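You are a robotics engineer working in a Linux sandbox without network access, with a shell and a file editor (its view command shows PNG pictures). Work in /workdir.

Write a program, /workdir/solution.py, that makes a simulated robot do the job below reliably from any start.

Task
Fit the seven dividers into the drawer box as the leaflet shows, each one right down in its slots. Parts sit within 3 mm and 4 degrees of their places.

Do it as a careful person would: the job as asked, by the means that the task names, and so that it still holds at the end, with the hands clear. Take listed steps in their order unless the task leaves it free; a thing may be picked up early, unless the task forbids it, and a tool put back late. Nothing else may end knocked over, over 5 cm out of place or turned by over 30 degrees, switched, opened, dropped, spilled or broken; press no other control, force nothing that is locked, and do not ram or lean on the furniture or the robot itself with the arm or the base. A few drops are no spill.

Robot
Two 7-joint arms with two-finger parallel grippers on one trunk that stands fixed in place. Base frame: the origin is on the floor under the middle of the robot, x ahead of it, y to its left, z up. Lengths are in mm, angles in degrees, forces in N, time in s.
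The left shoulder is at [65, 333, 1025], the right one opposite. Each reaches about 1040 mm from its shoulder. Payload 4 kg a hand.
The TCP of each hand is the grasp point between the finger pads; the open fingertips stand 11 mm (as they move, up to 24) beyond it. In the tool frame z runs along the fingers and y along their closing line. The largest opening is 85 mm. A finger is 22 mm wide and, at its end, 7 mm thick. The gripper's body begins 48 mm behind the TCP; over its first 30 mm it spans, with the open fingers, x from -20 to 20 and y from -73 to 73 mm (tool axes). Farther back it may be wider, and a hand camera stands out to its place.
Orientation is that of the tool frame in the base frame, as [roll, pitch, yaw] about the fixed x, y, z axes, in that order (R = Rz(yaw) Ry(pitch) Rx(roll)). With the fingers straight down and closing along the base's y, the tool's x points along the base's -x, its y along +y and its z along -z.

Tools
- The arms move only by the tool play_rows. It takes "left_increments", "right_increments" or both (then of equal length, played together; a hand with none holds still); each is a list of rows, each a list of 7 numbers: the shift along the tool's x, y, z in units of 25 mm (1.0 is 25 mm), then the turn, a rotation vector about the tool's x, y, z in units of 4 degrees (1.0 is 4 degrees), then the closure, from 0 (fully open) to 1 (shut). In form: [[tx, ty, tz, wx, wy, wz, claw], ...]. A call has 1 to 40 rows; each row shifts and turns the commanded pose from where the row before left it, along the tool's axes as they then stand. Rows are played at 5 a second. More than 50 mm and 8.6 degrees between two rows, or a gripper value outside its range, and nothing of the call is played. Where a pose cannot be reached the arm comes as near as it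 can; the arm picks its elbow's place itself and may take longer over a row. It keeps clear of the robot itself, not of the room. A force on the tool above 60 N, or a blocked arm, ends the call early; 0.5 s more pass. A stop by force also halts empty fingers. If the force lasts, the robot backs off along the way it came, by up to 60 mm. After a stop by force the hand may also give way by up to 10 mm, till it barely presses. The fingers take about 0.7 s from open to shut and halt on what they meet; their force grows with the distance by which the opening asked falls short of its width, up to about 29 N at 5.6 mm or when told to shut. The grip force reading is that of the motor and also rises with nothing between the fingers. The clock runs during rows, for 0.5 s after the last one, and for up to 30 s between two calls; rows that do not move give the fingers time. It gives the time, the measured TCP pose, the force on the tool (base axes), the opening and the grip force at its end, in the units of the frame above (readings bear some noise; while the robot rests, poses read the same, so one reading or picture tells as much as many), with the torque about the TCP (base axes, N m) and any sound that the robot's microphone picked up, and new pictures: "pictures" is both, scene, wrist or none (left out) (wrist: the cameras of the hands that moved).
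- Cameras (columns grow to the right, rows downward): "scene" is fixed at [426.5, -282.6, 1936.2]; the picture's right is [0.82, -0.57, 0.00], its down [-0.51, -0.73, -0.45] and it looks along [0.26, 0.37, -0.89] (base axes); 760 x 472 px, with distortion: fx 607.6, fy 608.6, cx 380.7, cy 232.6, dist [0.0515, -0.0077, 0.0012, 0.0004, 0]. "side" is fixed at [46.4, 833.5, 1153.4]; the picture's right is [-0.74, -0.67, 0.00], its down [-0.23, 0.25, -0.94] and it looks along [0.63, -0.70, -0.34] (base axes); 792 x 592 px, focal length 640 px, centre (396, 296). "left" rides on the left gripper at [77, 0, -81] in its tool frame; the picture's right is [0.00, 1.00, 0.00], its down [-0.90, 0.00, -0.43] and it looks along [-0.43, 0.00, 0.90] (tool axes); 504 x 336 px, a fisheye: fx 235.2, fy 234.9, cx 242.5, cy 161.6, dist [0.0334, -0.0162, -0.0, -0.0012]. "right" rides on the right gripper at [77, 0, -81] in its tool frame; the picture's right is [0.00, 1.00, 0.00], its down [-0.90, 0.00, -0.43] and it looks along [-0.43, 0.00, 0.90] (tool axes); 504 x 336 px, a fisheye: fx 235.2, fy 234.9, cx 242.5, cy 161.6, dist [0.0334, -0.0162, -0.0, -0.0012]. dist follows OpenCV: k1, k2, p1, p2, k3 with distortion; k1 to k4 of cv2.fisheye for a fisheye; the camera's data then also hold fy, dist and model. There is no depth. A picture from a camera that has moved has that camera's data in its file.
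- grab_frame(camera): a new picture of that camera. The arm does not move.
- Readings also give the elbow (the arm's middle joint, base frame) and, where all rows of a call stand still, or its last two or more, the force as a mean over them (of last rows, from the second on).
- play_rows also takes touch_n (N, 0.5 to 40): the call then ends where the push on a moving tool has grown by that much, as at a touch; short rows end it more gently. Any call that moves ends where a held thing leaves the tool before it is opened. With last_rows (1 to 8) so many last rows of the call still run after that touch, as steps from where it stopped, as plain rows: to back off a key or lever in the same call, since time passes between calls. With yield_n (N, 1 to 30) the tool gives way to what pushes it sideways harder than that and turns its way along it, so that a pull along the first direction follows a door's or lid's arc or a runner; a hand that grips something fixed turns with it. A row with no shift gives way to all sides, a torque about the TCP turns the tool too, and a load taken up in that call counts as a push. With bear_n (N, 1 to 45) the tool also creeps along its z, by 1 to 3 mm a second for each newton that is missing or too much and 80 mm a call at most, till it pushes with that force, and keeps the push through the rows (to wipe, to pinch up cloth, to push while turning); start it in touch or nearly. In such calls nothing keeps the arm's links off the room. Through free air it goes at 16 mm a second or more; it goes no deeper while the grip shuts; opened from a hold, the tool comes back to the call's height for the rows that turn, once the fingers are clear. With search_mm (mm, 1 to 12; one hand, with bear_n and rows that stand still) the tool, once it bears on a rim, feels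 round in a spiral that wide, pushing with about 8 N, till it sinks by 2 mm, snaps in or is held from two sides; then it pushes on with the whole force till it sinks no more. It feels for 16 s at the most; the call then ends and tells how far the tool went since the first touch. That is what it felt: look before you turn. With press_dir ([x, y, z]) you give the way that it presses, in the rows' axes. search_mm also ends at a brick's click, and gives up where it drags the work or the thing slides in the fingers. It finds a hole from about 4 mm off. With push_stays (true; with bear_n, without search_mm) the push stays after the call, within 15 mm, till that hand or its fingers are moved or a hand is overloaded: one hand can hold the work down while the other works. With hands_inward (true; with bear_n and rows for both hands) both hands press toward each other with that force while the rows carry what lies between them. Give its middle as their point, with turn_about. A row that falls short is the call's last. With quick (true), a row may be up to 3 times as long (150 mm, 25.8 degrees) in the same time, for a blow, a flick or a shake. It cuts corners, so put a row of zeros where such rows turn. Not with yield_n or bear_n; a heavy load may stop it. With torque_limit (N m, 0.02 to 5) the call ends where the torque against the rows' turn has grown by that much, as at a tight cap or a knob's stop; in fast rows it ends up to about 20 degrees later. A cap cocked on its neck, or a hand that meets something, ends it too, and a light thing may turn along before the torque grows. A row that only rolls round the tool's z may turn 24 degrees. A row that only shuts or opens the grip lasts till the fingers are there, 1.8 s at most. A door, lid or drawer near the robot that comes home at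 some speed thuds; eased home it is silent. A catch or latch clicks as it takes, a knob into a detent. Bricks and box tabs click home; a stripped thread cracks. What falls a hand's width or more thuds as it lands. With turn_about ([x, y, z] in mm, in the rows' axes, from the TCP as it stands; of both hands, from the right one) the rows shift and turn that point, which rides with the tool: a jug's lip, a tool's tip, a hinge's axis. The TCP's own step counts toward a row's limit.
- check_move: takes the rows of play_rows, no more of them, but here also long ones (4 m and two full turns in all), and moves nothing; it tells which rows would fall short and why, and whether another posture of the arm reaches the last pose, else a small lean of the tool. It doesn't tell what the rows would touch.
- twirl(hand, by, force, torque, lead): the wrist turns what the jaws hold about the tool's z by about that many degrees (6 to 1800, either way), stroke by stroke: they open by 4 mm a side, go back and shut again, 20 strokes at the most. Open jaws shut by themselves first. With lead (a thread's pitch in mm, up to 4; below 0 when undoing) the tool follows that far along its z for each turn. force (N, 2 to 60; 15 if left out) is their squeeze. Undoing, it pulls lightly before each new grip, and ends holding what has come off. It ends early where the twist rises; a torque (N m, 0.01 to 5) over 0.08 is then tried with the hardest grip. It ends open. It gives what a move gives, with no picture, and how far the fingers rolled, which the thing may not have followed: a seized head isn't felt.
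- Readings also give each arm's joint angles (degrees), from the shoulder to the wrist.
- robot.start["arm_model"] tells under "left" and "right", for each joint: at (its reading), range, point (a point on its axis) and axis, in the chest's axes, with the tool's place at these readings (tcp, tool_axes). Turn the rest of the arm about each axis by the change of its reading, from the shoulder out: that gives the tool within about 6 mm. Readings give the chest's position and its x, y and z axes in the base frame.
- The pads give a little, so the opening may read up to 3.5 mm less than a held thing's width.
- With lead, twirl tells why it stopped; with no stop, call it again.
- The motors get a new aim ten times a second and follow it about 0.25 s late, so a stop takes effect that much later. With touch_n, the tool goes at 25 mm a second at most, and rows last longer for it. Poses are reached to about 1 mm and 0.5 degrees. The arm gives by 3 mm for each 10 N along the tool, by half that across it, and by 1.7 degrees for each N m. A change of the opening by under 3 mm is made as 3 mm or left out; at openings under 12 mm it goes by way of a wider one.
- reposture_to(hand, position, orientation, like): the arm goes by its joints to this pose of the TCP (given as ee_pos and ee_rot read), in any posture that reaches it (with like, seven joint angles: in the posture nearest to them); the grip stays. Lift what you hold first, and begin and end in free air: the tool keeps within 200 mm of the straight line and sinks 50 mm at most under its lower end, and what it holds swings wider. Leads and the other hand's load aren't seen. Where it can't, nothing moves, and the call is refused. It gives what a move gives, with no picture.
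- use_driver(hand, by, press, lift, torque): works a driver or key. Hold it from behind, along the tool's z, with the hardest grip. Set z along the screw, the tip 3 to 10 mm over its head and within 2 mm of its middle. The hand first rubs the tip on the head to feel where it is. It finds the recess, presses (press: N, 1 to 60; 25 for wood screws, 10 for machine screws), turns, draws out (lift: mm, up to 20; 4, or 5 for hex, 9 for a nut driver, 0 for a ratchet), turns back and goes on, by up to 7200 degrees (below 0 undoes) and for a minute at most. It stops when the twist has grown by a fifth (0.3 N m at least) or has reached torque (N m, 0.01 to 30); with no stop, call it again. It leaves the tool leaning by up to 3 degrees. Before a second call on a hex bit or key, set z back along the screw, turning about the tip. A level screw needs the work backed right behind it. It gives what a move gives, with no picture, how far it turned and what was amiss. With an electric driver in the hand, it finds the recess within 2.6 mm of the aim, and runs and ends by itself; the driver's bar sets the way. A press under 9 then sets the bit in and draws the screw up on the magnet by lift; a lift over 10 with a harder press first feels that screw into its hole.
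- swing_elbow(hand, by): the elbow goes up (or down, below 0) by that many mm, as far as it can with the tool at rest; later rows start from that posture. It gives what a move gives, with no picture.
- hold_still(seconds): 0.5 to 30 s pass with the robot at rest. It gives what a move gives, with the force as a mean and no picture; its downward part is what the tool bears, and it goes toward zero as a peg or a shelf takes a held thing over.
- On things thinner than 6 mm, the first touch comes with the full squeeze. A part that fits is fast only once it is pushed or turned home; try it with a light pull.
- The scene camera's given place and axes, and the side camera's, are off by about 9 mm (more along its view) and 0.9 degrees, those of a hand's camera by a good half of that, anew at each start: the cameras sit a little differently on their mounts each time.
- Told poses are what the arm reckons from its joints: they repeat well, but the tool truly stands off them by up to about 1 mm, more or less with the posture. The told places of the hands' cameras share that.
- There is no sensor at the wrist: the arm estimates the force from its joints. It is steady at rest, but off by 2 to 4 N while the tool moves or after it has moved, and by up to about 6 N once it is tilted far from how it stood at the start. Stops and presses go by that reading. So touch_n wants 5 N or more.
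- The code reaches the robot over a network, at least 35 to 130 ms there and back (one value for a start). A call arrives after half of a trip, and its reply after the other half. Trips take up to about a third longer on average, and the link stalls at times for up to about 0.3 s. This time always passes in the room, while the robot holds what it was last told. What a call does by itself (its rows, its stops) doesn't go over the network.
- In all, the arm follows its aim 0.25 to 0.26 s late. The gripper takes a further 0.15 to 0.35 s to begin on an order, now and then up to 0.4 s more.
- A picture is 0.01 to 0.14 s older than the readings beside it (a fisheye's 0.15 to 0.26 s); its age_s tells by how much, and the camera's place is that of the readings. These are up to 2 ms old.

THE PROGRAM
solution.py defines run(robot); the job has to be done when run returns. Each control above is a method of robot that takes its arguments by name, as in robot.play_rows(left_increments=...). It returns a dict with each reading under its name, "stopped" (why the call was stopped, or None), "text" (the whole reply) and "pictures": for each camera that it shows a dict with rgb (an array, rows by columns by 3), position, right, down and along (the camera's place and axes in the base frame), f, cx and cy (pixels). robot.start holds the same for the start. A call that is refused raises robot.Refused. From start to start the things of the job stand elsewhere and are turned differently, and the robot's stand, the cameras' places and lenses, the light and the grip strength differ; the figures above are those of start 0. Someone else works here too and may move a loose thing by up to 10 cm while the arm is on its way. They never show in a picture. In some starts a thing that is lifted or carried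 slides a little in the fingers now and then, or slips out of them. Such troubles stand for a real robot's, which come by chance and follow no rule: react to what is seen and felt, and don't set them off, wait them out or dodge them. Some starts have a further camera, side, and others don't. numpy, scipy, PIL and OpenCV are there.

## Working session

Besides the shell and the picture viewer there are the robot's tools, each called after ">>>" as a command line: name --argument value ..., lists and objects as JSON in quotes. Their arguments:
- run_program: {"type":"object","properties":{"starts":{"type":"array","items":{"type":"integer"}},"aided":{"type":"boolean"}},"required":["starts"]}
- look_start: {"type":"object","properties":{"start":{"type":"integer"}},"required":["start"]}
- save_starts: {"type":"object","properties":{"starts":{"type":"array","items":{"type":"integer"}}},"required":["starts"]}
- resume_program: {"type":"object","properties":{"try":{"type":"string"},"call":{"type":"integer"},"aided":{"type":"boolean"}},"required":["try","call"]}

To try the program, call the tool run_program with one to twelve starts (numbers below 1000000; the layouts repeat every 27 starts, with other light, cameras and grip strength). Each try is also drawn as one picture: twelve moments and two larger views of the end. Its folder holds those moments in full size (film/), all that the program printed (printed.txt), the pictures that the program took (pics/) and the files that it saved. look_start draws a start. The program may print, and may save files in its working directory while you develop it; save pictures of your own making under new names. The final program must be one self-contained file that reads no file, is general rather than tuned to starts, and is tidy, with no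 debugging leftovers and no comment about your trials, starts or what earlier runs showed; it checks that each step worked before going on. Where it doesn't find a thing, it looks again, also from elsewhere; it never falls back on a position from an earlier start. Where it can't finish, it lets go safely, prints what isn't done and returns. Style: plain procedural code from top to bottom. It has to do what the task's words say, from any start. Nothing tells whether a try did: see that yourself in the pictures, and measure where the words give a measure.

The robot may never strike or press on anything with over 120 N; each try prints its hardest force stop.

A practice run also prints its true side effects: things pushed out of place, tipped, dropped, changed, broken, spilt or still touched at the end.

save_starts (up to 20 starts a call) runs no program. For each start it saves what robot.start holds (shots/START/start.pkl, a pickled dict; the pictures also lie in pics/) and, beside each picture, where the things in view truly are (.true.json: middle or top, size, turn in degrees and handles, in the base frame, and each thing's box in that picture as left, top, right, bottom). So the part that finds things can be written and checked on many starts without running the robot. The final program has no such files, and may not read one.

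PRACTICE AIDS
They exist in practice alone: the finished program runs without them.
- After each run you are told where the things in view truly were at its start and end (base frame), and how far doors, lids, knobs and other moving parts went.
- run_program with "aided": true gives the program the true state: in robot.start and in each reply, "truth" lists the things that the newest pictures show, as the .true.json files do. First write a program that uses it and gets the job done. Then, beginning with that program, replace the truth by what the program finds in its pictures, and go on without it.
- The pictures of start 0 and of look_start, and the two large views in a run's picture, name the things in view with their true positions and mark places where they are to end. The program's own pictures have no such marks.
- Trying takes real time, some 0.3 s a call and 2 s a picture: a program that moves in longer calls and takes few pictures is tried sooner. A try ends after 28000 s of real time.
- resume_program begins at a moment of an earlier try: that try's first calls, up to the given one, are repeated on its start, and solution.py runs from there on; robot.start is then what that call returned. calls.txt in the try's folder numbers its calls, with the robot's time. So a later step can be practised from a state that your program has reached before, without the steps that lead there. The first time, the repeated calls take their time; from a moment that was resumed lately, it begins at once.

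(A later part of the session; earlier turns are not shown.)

View /workdir/v/a.png

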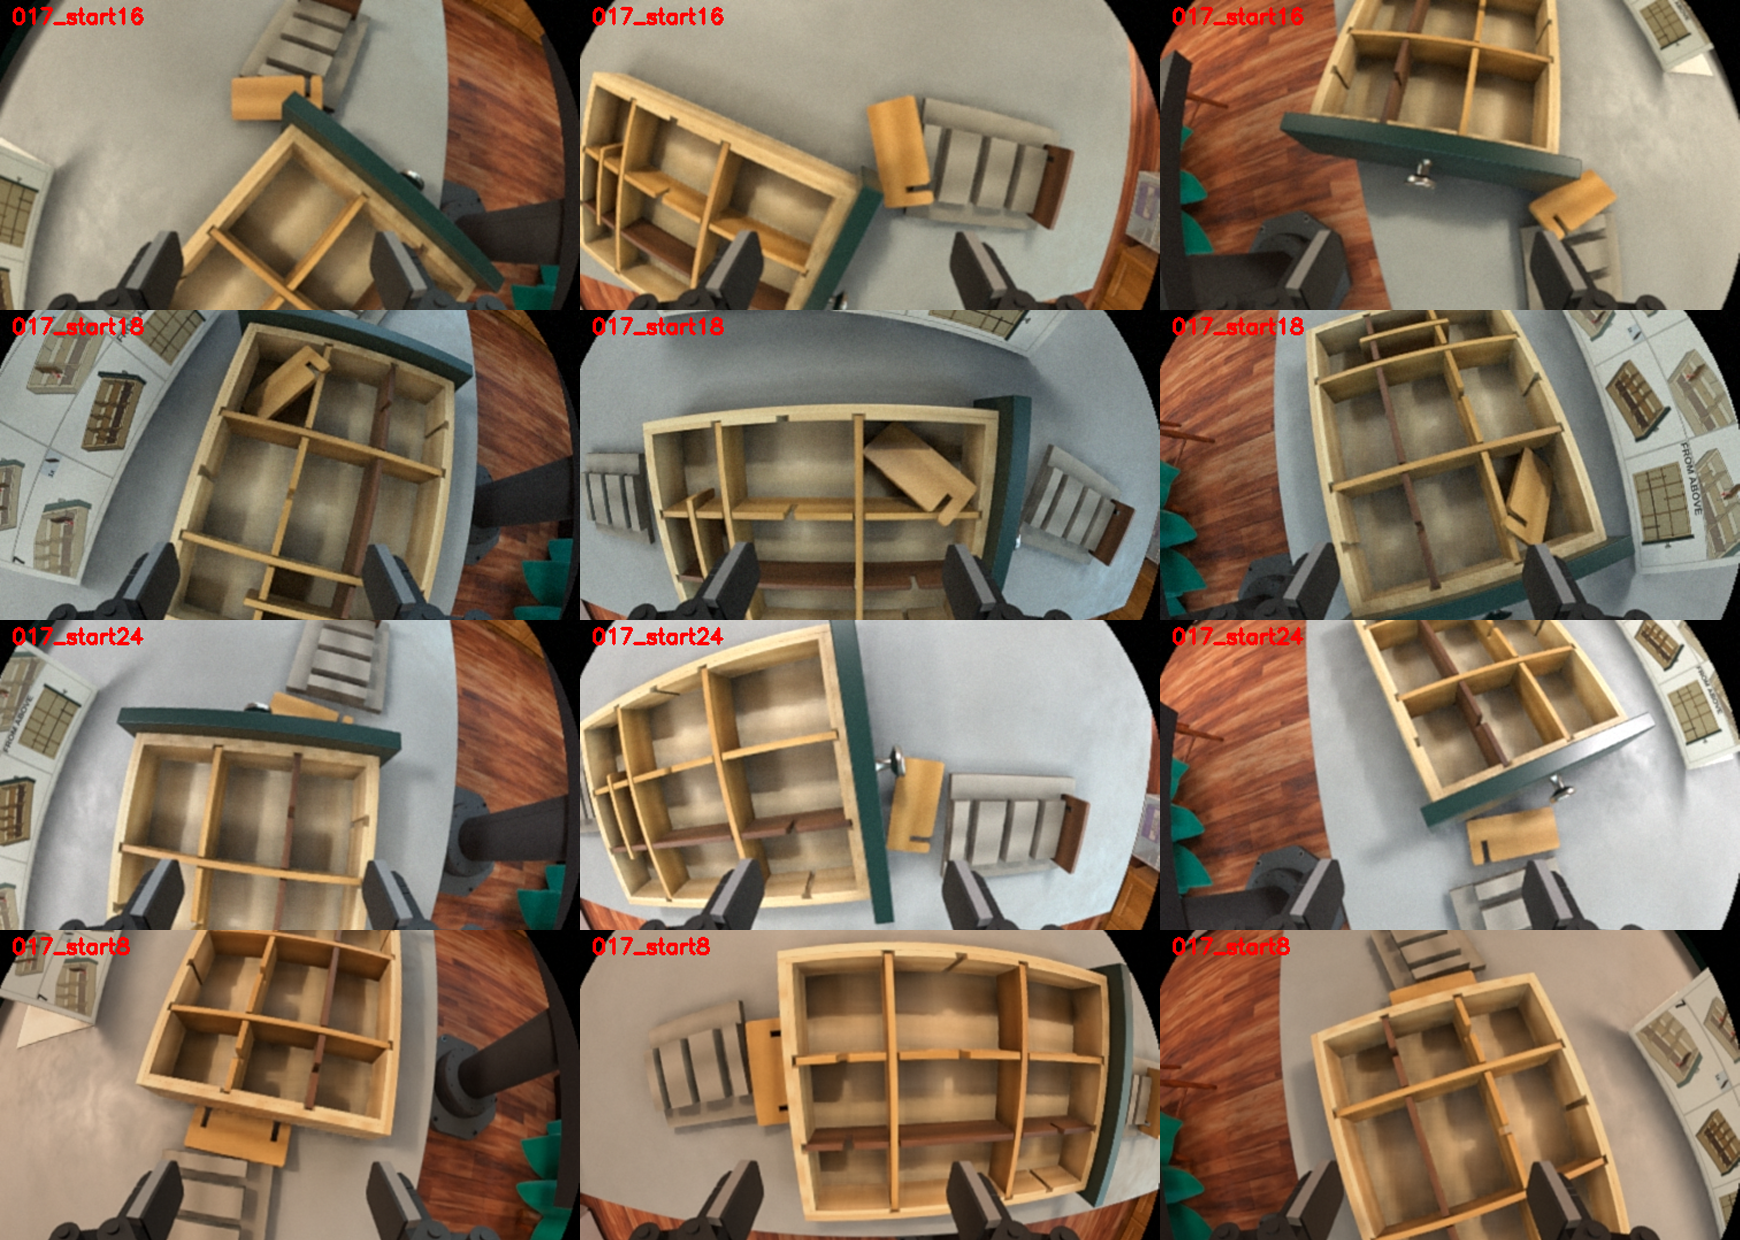

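```bash
cd /workdir && ls && cat build.sh && wc -l main.py
```

```text
__pycache__
build.sh
cal.pkl
dbg.py
devtail.py
devwrap.py
dump.py
exp_head.py
kin.py
lg.sh
lib.py
lost.py
main.py
mont.py
mot.py
pics
rep.py
runs
shots
solution.py
start0
t1.py
t10.py
t11.py
t12.py
t13.py
t14.py
t15.py
t2.py
t3.py
t4.py
t5.py
t6.py
t7.py
t8.py
t9.py
v
vis.py
x_data.py
x_drop.py
x_t.py
#!/bin/bash
# build.sh [extra.py]
cd /workdir
{ cat main.py; sed -e '/#WRAPS/r devwrap.py' -e "/#EXTRA/r ${1:-/dev/null}" devtail.py; } > solution.py
python3 -m py_compile solution.py
1353 main.py
```

```bash
cd /workdir && sed -n 1,480p main.py
```

```text
"""Fit the seven dividers into the drawer box, in the order of the leaflet.

Everything is found in the hand camera's pictures, by fitting block models to edges.
Lengths are in mm, angles in degrees; a pose is a 4 x 4 matrix.
"""
from itertools import product

import cv2
import numpy as np
from numpy.linalg import inv, norm
from scipy import ndimage, sparse
from scipy.sparse.csgraph import dijkstra
from scipy.spatial.transform import Rotation


# ---------------------------------------------------------------- poses

def frame(p=(0, 0, 0), rx=0, ry=0, rz=0):
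    T = np.eye(4)
    T[:3, :3] = Rotation.from_euler("xyz", [rx, ry, rz], degrees=True).as_matrix()
    T[:3, 3] = p
    return T


def twist(v):
    T = np.eye(4)
    T[:3, :3] = cv2.Rodrigues(np.radians(v[3:]))[0]
    T[:3, 3] = v[:3]
    return T


def untwist(T):
    return np.r_[T[:3, 3], Rotation.from_matrix(T[:3, :3]).as_rotvec(degrees=True)]


def apply(T, points):
    return np.asarray(points, float) @ T[:3, :3].T + T[:3, 3]


def unit(v):
    return v / (norm(v, axis=-1, keepdims=True) + 1e-12)


def raised(T, by):
    return frame((0, 0, by)) @ T


def heading(T):
    return np.degrees(np.arctan2(T[1, 0], T[0, 0]))


def hand_pose(p, yaw, tilt):
    """Fingers down, leaning by tilt toward yaw, with the camera on that side."""
    return frame(p, rz=yaw) @ frame(ry=-tilt) @ frame(rx=180)


# ---------------------------------------------------------------- the things, as blocks

TABLE = 720.0
THICK, HEIGHT = 6.0, 47.0
RIM, FLOOR = 56.0, 6.0
SLOT, FLARE = 6.6, 10.0
WRIST = 309.5
MOUNT = frame((76.9, 0, -81.2), ry=-25.5) @ frame(rz=90)
CARRY = TABLE + 155
SURE = 0.62
SIDE = {"left": 1, "right": -1}
OTHER = {"left": "right", "right": "left"}


def paint(top, x_faces, y_faces=None):
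    return np.log([x_faces, y_faces or x_faces, top])


GREY, PALE, WALL, GROOVE = (165, 160, 148), (250, 222, 165), (205, 162, 95), (135, 100, 55)
WOODS = {"light": paint((215, 165, 90), (195, 145, 68), (170, 122, 48)), "dark": paint((135, 90, 68), (110, 72, 52), (88, 56, 36))}
GREEN = paint((48, 76, 72), (36, 46, 36))
COMB = paint((135, 122, 105), (105, 95, 80))
BLIND = np.full((3, 3), np.nan)

# The box's x runs to the knob. A divider's x runs along it, and its origin is its middle.
# name, wood, length, notches, notches up?, seat (x, y, turn), where the fingers fit, holder, slot
LEAFLET = [
    ("light long divider", "light", 309, (-115, -75, -15, 45), True, (0, 30, 0), 12, 0, 0),
    ("dark long divider", "dark", 309, (-115, -75, 45, 100), True, (0, -45, 0), 0, 0, -42),
    ("first cross divider", "light", 229, (-45, 30), False, (-75, 0, 90), -7.5, 1, 63),
    ("second cross divider", "light", 229, (-45, 30), False, (45, 0, 90), -7.5, 1, -21),
    ("bridge divider", "light", 105, (-37.5, 37.5), False, (-115, -7.5, 90), 0, 0, 42),
    ("light short divider", "light", 99, (-35,), False, (-15, 65, 90), 4, 1, 21),
    ("dark short divider", "dark", 84, (27.5,), False, (100, -72.5, 90), -4, 1, -63),
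]


def shape(blocks, step=3.0):
    """Blocks (x range, y range, z range, paint), with points strung along their edges."""
    limits = np.sort(np.array([b[:3] for b in blocks], float), axis=2)
    points, ways = [], []
    for block in limits:
        for a in range(3):
            n = max(1, int(np.ptp(block[a]) / step))
            for i, j in ((0, 0), (0, 1), (1, 0), (1, 1)):
                P = np.zeros((n, 3))
                P[:, a] = block[a, 0] + (np.arange(n) + 0.5) / n * np.ptp(block[a])
                P[:, (a + 1) % 3], P[:, (a + 2) % 3] = block[(a + 1) % 3, i], block[(a + 2) % 3, j]
                points.append(P)
                ways.append(np.tile(np.eye(3)[a], (n, 1)))
    return dict(limits=limits, paint=np.array([b[3] for b in blocks]), points=np.vstack(points), ways=np.vstack(ways))


def spans(half, gaps, width):
    cuts = [-half] + [g + s * width / 2 for g in sorted(gaps) for s in (-1, 1)] + [half]
    return list(zip(cuts[::2], cuts[1::2]))


def box_shape():
    wall, lining, tall = paint(PALE, WALL), paint(PALE, GROOVE), (FLOOR, RIM)
    blocks = [((-162, 162), (-122, 122), (0, FLOOR), paint(WALL, WALL)),
              ((162, 180), (-135, 135), (0, 80), GREEN), ((180, 206), (-17, 17), (23, 57), BLIND)]
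    for s, grooves in ((1, (-75, -15, 45)), (-1, (-75, 45, 100))):
        blocks += [((-162, 162), (s * 116, s * 122), tall, wall), ((-150, 150), (s * 115, s * 116), tall, lining),
                   ((s * 156, s * 162), (-116, 116), tall, wall), ((s * 155, s * 156), (-110, 110), tall, lining)]
        blocks += [((s * 150, s * 156), (t * 110, t * 116), tall, wall) for t in (1, -1)]
        for z, width in (((FLOOR, RIM - 2.5), SLOT), ((RIM - 2.5, RIM), FLARE)):
            blocks += [(x, (s * 110, s * 115), z, paint(PALE, GROOVE, WALL)) for x in spans(150, grooves, width)]
            blocks += [((s * 150, s * 155), y, z, paint(PALE, WALL, GROOVE)) for y in spans(110, (-45, 30), width)]
    return shape(blocks)


def divider_shape(wood, length, notches, up):
    y, edge = (-THICK / 2, THICK / 2), HEIGHT / 2 if up else -HEIGHT / 2
    layers = ((-1, -0.92, 2, ()), (-0.92, 0, 0, ()), (0, 0.92, 0, notches), (0.92, 1, 2, notches))
    return shape([(x, y, (a * edge, b * edge), WOODS[wood]) for a, b, chamfer, gaps in layers
                  for x in spans(length / 2 - chamfer, gaps, SLOT + 1.5 * chamfer)], 1.5)


def holder_shape(slots):
    half = max(slots) + 21
    combs = [((-35, 35), y, (12, 26), COMB) for y in spans(half, slots, 11)]
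    combs += [((-35, 35), (y - 5.5, y + 5.5), (12, 20), COMB - 0.8) for y in slots]
    return shape([((-60, 60), (-half, half), (0, 12), COMB)] + combs)


def hand_shape(width):
    w, tip = width / 2, fingertips(width)
    blocks = [((-39, 39), (-45, 45), (-400, -61), BLIND), ((-58, 98), (-24, 24), (-125, -68), BLIND)]
    for s in (1, -1):
        blocks += [((-11.5, 11.5), (s * w, s * (w + 8)), (tip - 18, tip), BLIND),
                   ((-12.5, 12.5), (s * w, s * (w + 15)), (tip - 42, tip - 18), BLIND),
                   ((-21, 21), (s * (0.6 * w + 2), s * (w + 32)), (-62, tip - 42), BLIND),
                   ((-15, 15), (s * 30, s * 72), (-70, -38), BLIND)]
    return shape(blocks, 5)


def fingertips(width):
    """How far the fingertips stand beyond the TCP."""
    return 24.5 - 13 * (width / 85) ** 2.5


# What the program knows. A thing has a shape and a pose T on its carrier "on":
# another thing, a hand's name, or None for the base frame.
S = {}


def set_up(robot):
    S.clear()
    S.update(robot=robot, reply=robot.start, closure={"left": 0.0, "right": 0.0}, shoulder={}, yaw={}, parts=[])
    S["aim"] = {hand: tool_pose(hand) for hand in ("left", "right")}
    S["eye"] = {hand: dict(T=MOUNT, on=hand) for hand in ("left", "right")}
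    for hand in ("left", "right"):
        joints = np.array(robot.start["arm_model"][hand]["point"]) + robot.start["chest position"]
        S["shoulder"][hand] = np.r_[joints[0, :2], joints[1, 2]]
        S["reach"] = norm(joints[3] - joints[1]) + norm(joints[5] - joints[3])
    S["box"] = dict(shape=box_shape(), T=None, on=None)
    S["holders"] = [dict(shape=holder_shape([row[8] for row in LEAFLET if row[7] == k]), T=None, on=None) for k in (0, 1)]
    for name, wood, length, notches, up, (x, y, turn), spot, holder, slot in LEAFLET:
        S["parts"].append(dict(name=name, wood=wood, length=length, notches=notches, up=up, spot=spot,
                               shape=divider_shape(wood, length, notches, up),
                               seat=frame((x, y, FLOOR + HEIGHT / 2), rz=turn),
                               T=frame((0, slot, 12 + HEIGHT / 2)), on=S["holders"][holder], holder=S["holders"][holder], slot=slot))


def where(thing, shot=None):
    """A thing's pose in the base frame, now or at the time of a shot; None if not known."""
    on = thing["on"]
    if thing["T"] is None or on is None:
        return thing["T"]
    if isinstance(on, str):
        return (shot["hands"][on]["T"] if shot else tool_pose(on)) @ thing["T"]
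    below = where(on, shot)
    return None if below is None else below @ thing["T"]


def carried_by(thing):
    return [p for p in S["parts"] if p["on"] is thing]


def in_holder(part):
    return any(part["on"] is holder for holder in S["holders"])


def lose(part):
    """Forget where the divider is, but for a hint where to look."""
    part["last seen"], part["T"], part["on"] = where(part), None, None


# ---------------------------------------------------------------- moving

def tool_pose(hand="left"):
    return frame(S["reply"][hand + "_ee_pos"], *S["reply"][hand + "_ee_rot"])


def opening(hand="left"):
    return S["reply"][hand + "_gripper_width"]


def slack(T, hand="left"):
    """How far the poses stay inside the arm's reach and the wrist's range of turn."""
    wrist = T[..., :3, 3] - WRIST * T[..., :3, 2]
    yaw = np.degrees(np.arctan2(T[..., 0, 1], -T[..., 1, 1]))
    return np.minimum(S["reach"] - norm(wrist - S["shoulder"][hand], axis=-1), 2 * (140 - np.abs(yaw)))


def attitude(T, near=0.0):
    angles = Rotation.from_matrix((T @ frame(rx=180))[:3, :3]).as_euler("ZXY", degrees=True)
    angles[0] = (angles[0] - near + 180) % 360 - 180 + near
    return angles


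def play(poses, hand="left", rest=2, picture=False, **options):
    """Run through the poses. False if the call was stopped or the hand did not get there."""
    T, rows = S["aim"][hand], []
    for P in list(poses) + [poses[-1] if poses else T] * rest:
        step, T = untwist(inv(T) @ P), P
        rows.append([*(step[:3] / 25).tolist(), *(step[3:] / 4).tolist(), float(S["closure"][hand])])
    for i in range(0, len(rows), 40):
        wanted = {"pictures": "wrist"} if picture and i + 40 >= len(rows) else {}
        S["reply"] = S["robot"].play_rows(**{hand + "_increments": rows[i:i + 40]}, **wanted, **options)
        if S["reply"]["stopped"]:
            break
    lag = untwist(inv(T) @ tool_pose(hand))
    failed = bool(S["reply"]["stopped"]) or norm(lag[:3]) > 8 or norm(lag[3:]) > 3
    S["aim"][hand] = T @ twist(lag * (1.0 if failed else 0.2 if norm(lag[:3]) < 1.5 else 0.0))
    return not failed


def move(goal, hand="left", step=35, **options):
    """Ease to the goal: straight if it is a mere shift, else with the wrist on a line and turning within its range."""
    start = S["aim"][hand]
    change = untwist(inv(start) @ goal)
    if norm(change[3:]) < 5:
        return play([start @ twist(s * change) for s in eased(max(norm(change[:3]) / step, norm(change[3:]) / 3))], hand, **options)
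    twisted = -SIDE[hand] * S["reply"][hand + "_joint angles"][6]
    a, b, poses = attitude(start, twisted), attitude(goal), []
    wrist_a, wrist_b = (T[:3, 3] - WRIST * T[:3, 2] for T in (start, goal))
    for s in eased(max(norm(change[:3]) / step, norm(wrist_b - wrist_a) / step, norm(b - a) / 6)):
        T = np.eye(4)
        T[:3, :3] = Rotation.from_euler("ZXY", a + s * (b - a), degrees=True).as_matrix() * [1, -1, -1]
        T[:3, 3] = wrist_a + s * (wrist_b - wrist_a) + WRIST * T[:3, 2]
        T[2, 3] = start[2, 3] + s * (goal[2, 3] - start[2, 3])
        poses.append(T)
    return play(poses, hand, **options)


def eased(steps):
    s = np.linspace(0, 1, int(1.5 * steps) + 2)[1:]
    return s * s * (3 - 2 * s)


def travel(goal, hand="left", **options):
    """Go up clear of everything on the table, across, and down to the goal."""
    start = S["aim"][hand]
    if start[2, 3] < CARRY - 3 and not move(raised(start, CARRY - start[2, 3]), hand, 15, rest=0):
        return False
    if goal[2, 3] < CARRY - 3 and not move(raised(goal, CARRY - goal[2, 3]), hand, rest=0):
        return False
    return move(goal, hand, **options)


def grip(width, hand="left"):
    S["closure"][hand] = 1 - width / 85
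    play([], hand, rest=3)
    return opening(hand)


def reposture(goal, hand):
    """Go by the joints to a pose high over the table and arrive with the elbow up."""
    angles = Rotation.from_matrix(goal[:3, :3]).as_euler("xyz", degrees=True)
    like = [0, 30, 0, 90, 0, 40, 0]
    try:
        S["reply"] = S["robot"].reposture_to(hand=hand, position=goal[:3, 3].tolist(), orientation=angles.tolist(), like=like)
    except S["robot"].Refused:
        return False
    S["aim"][hand] = tool_pose(hand)
    return not S["reply"]["stopped"]


def ready_pose(hand):
    return hand_pose((600, SIDE[hand] * 300, TABLE + 320), 0, 20)


def park_right():
    if S.get("right in use", True):
        parked = hand_pose((420, -480, TABLE + 280), 20, 25)
        travel(parked, "right")
        reposture(parked, "right")
        S["right in use"] = False


# ---------------------------------------------------------------- fitting models to pictures

def take_shot(camera="left"):
    picture = S["reply"].get("pictures", {}).get(camera) or S["robot"].grab_frame(camera=camera)["pictures"][camera]
    hands = {h: dict(T=tool_pose(h), on=None, shape=hand_shape(opening(h))) for h in ("left", "right")}
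    light = ((picture["rgb"] / 255.0) ** 1.6).astype(np.float32)
    return dict(picture=picture, light=light, hands=hands, camera=camera, eye=S["eye"][camera])


def look_from(pose, hand="left"):
    travel(pose, hand, picture=True)
    return take_shot(hand)


def pixels(picture, q):
    """Project points that are given in the camera's frame."""
    d = picture.get("dist", np.zeros(5))
    if picture.get("model") == "fisheye":
        r = np.hypot(q[:, 0], q[:, 1]) + 1e-9
        t = np.arctan2(r, q[:, 2])
        k = t * (1 + d[0] * t ** 2 + d[1] * t ** 4 + d[2] * t ** 6 + d[3] * t ** 8) / r
        x, y = q[:, 0] * k, q[:, 1] * k
    else:
        x, y = np.clip(q[:, :2] / np.maximum(q[:, 2:], 1e-3), -1.2, 1.2).T
        r2 = x * x + y * y
        k = 1 + d[0] * r2 + d[1] * r2 ** 2 + d[4] * r2 ** 3
        x, y = x * k + 2 * d[2] * x * y + d[3] * (r2 + 2 * x * x), y * k + d[2] * (r2 + 2 * y * y) + 2 * d[3] * x * y
    return np.stack([picture["f"] * x + picture["cx"], picture.get("fy", picture["f"]) * y + picture["cy"]], 1)


def in_picture(picture, uv, margin=4):
    rows, columns = picture["rgb"].shape[:2]
    inside = np.all((uv > margin) & (uv < np.array([columns, rows]) - 1 - margin), axis=1)
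    if picture.get("model") == "fisheye":
        inside &= norm(uv - [picture["cx"], picture["cy"]], axis=1) < 1.04 * picture["f"] - margin
    return inside


def sample(image, uv):
    return np.stack([ndimage.map_coordinates(image[..., c], [uv[..., 1], uv[..., 0]], order=1, mode="nearest")
                     for c in range(image.shape[2])], -1)


def seen_from(shot, thing):
    return inv(where(shot["eye"], shot)) @ where(thing, shot)


def scenery(shot, things=None):
    """The hands and the known things as (shape, pose in the camera's frame)."""
    things = [S["box"]] + S["holders"] + S["parts"] if things is None else things
    return [(t["shape"], seen_from(shot, t)) for t in things + list(shot["hands"].values()) if where(t, shot) is not None]


def cast(rays, scene):
    """Depth and expected colour along rays from the camera."""
    depth, colour = np.full(len(rays), np.inf), np.tile(np.log(GREY), (len(rays), 1))
    for form, T in scene:
        slope = (1 / ((rays @ T[:3, :3]).T + 1e-12)).astype(np.float32)
        limits = (form["limits"] + (T[:3, :3].T @ T[:3, 3])[:, None]).astype(np.float32)
        a, b = limits[:, :, 0].min(0)[:, None] * slope, limits[:, :, 1].max(0)[:, None] * slope
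        near = np.nonzero(np.maximum(np.minimum(a, b).max(0), 0) < np.maximum(a, b).min(0))[0]
        if len(near):
            a, b = limits[:, :, :1] * slope[:, near], limits[:, :, 1:] * slope[:, near]
            faces = np.minimum(a, b)
            enter = faces.max(1)
            enter[(enter > np.maximum(a, b).min(1)) | (enter < 0)] = np.inf
            block, n = enter.argmin(0), np.arange(len(near))
            hit = enter[block, n] < depth[near]
            depth[near[hit]] = enter[block, n][hit]
            colour[near[hit]] = form["paint"][block, faces[block, :, n].argmax(1)][hit]
    return depth, colour


def outline(shot, thing, scene):
    """Points of the thing that should show as edges: with their pixels, normals and steps in colour."""
    picture, form, T = shot["picture"], thing["shape"], seen_from(shot, thing)
    q, way = apply(T, form["points"]), form["ways"] @ T[:3, :3].T
    distance, ray = norm(q, axis=1), unit(q)
    side = np.cross(ray, way)
    thinned = np.arange(len(q)) * 0.618 % 1 < picture["f"] * norm(side, axis=1) / distance
    i = np.nonzero(thinned & (q[:, 2] > 0) & in_picture(picture, pixels(picture, q)))[0]
    side = unit(side) / picture["f"]
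    (d1, c1), (d2, c2) = (cast(ray[i] + s * side[i], scene) for s in (-0.02, 0.02))
    keep = (np.abs(c2 - c1).max(1) > 0.1) & (np.abs(np.minimum(d1, d2) - distance[i]) < 1.0)
    i, c1, c2 = i[keep], c1[keep], c2[keep]
    keep = np.ones(len(i), bool)
    for s, colour in ((-2, c1), (2, c2)):
        keep &= np.abs(cast(ray[i] + s * side[i], scene)[1] - colour).max(1) < 0.05
    i = i[keep]
    uv = pixels(picture, q[i])
    normal = unit(pixels(picture, q[i] + 0.1 * way[i]) - uv)[:, ::-1] * [1, -1]
    normal *= np.sign(np.sum(normal * (pixels(picture, ray[i] + side[i]) - uv), 1))[:, None]
    return form["points"][i], uv, normal, (c2 - c1)[keep]


def stress_hue(colour):
    mean = colour.mean(-1, keepdims=True)
    return mean + 2.5 * (colour - mean)


def edge_votes(shot, uv, normal, step, reach):
    """Along each normal, every half pixel: the offset, how clear an edge of the expected kind is, and its exact place."""
    s, profile = np.arange(-reach - 1.5, reach + 1.6, 0.5), 0
    for k in (-1.2, 0, 1.2):
        grid = ((uv + k * normal[:, ::-1] * [1, -1])[:, None] + s[:, None] * normal[:, None]).astype(np.float32)
        profile = profile + cv2.remap(shot["light"], grid, None, cv2.INTER_CUBIC, borderMode=cv2.BORDER_REPLICATE) / 3
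    level = 1.6 * (ndimage.uniform_filter1d(profile, 9, axis=1)[:, 2:-2] + 0.02)
    slope = (profile[:, 4:] + profile[:, 3:-1] - profile[:, 1:-3] - profile[:, :-4]) / 2
    change = stress_hue(slope / level)
    score = np.maximum(np.sum(change * unit(stress_hue(step))[:, None], 2), 0.5 * norm(change, axis=2))
    a, b, c = score[:, :-2], score[:, 1:-1], score[:, 2:]
    peak = (b >= a) & (b > c)
    return peak * np.maximum(b, 0), s[3:-3] + peak * 0.25 * (a - c) / np.minimum(a - 2 * b + c, -1e-6)


def find_edges(shot, uv, normal, step, reach):
    """Where along each normal the expected step in colour really is, and how clear it is."""
    score, offset = edge_votes(shot, uv, normal, step, reach)
    best = np.arange(len(uv)), np.argmax(score * np.exp(-0.5 * (offset / reach) ** 2), 1)
    at = uv + offset[best][:, None] * normal
    # Overexposed faces look wider than they are.
    glare = [ramp(sample(shot["light"][..., :1], at + s * normal), 0.9, 0.99) for s in (-2.5, 2.5)]
    return at + 0.5 * (glare[1] - glare[0]) * normal, ramp(score[best], 0.04, 0.19)


def sweep(shots, targets, node, spans, reach=30, doubt=1):
    """Try a grid of shifts of the node, given as {coordinate: (range, step)}, and take the one that most edges vote for."""
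    axes = [np.arange(-round(r / d), round(r / d) + 1) * d for r, d in spans.values()]
    grid = np.stack(np.meshgrid(*axes, indexing="ij"), -1).reshape(-1, len(axes)).astype(np.float32)
    total, count, kept = np.zeros(len(grid), np.float32), 0, node["T"]
    for shot in shots:
        scene = scenery(shot)
        for thing in targets:
            points, uv, normal, step = outline(shot, thing, scene)
            if not len(points):
                continue
            rates = []
            for axis in spans:
                node["T"] = kept @ twist(0.1 * np.eye(6)[axis])
                rates.append(10 * np.sum(normal * (pixels(shot["picture"], apply(seen_from(shot, thing), points)) - uv), 1))
            node["T"], rates = kept, np.array(rates, np.float32).T
            votes = ndimage.maximum_filter1d(ramp(edge_votes(shot, uv, normal, step, reach)[0], 0.04, 0.3), 3, axis=1)
            votes = np.pad(ndimage.gaussian_filter1d(votes, 1.0, axis=1), ((0, 0), (1, 1))).astype(np.float32)
            for row, rate in zip(votes, rates):
                total += row.take((grid @ (2 * rate) + (2 * reach + 1.5)).astype(np.int32), mode="clip")
            count += len(points)
    total -= (1e-3 + doubt * (12 + 0.03 * count)) * np.sqrt(norm(grid / [r for r, _ in spans.values()], axis=1))
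    node["T"] = kept @ twist(grid[total.argmax()] @ np.eye(6)[list(spans)])


def fit(shots, targets, free, reaches=(5, 3, 2, 1.5)):
    """Shift the free things, given as (thing, spread of its six coordinates), till the targets' edges fit.

    Each target is left with "agree", the share of its edge points that were found where the model has them;
    the result tells whether that share is high over all.
    """
    free = free + [(shot["hands"][shot["camera"]], (0.3, 0.3, 0.3, 0.08, 0.08, 0.08)) for shot in shots]
    priors = [thing["T"] for thing, _ in free]
    spread = np.concatenate([s for _, s in free]) + 1e-4
    x = np.zeros(len(spread))
    for reach in reaches:
        found = []
        for shot in shots:
            scene = scenery(shot)
            for thing in targets:
                points, uv, normal, step = outline(shot, thing, scene)
                if len(points):
                    found.append((shot, thing, points, normal, *find_edges(shot, uv, normal, step, reach)))
        for _ in range(4):
            H, g, misses = np.diag(1 / spread ** 2), -x / spread ** 2, []
            for shot, thing, points, normal, uv, clear in found:
                T = seen_from(shot, thing)
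```

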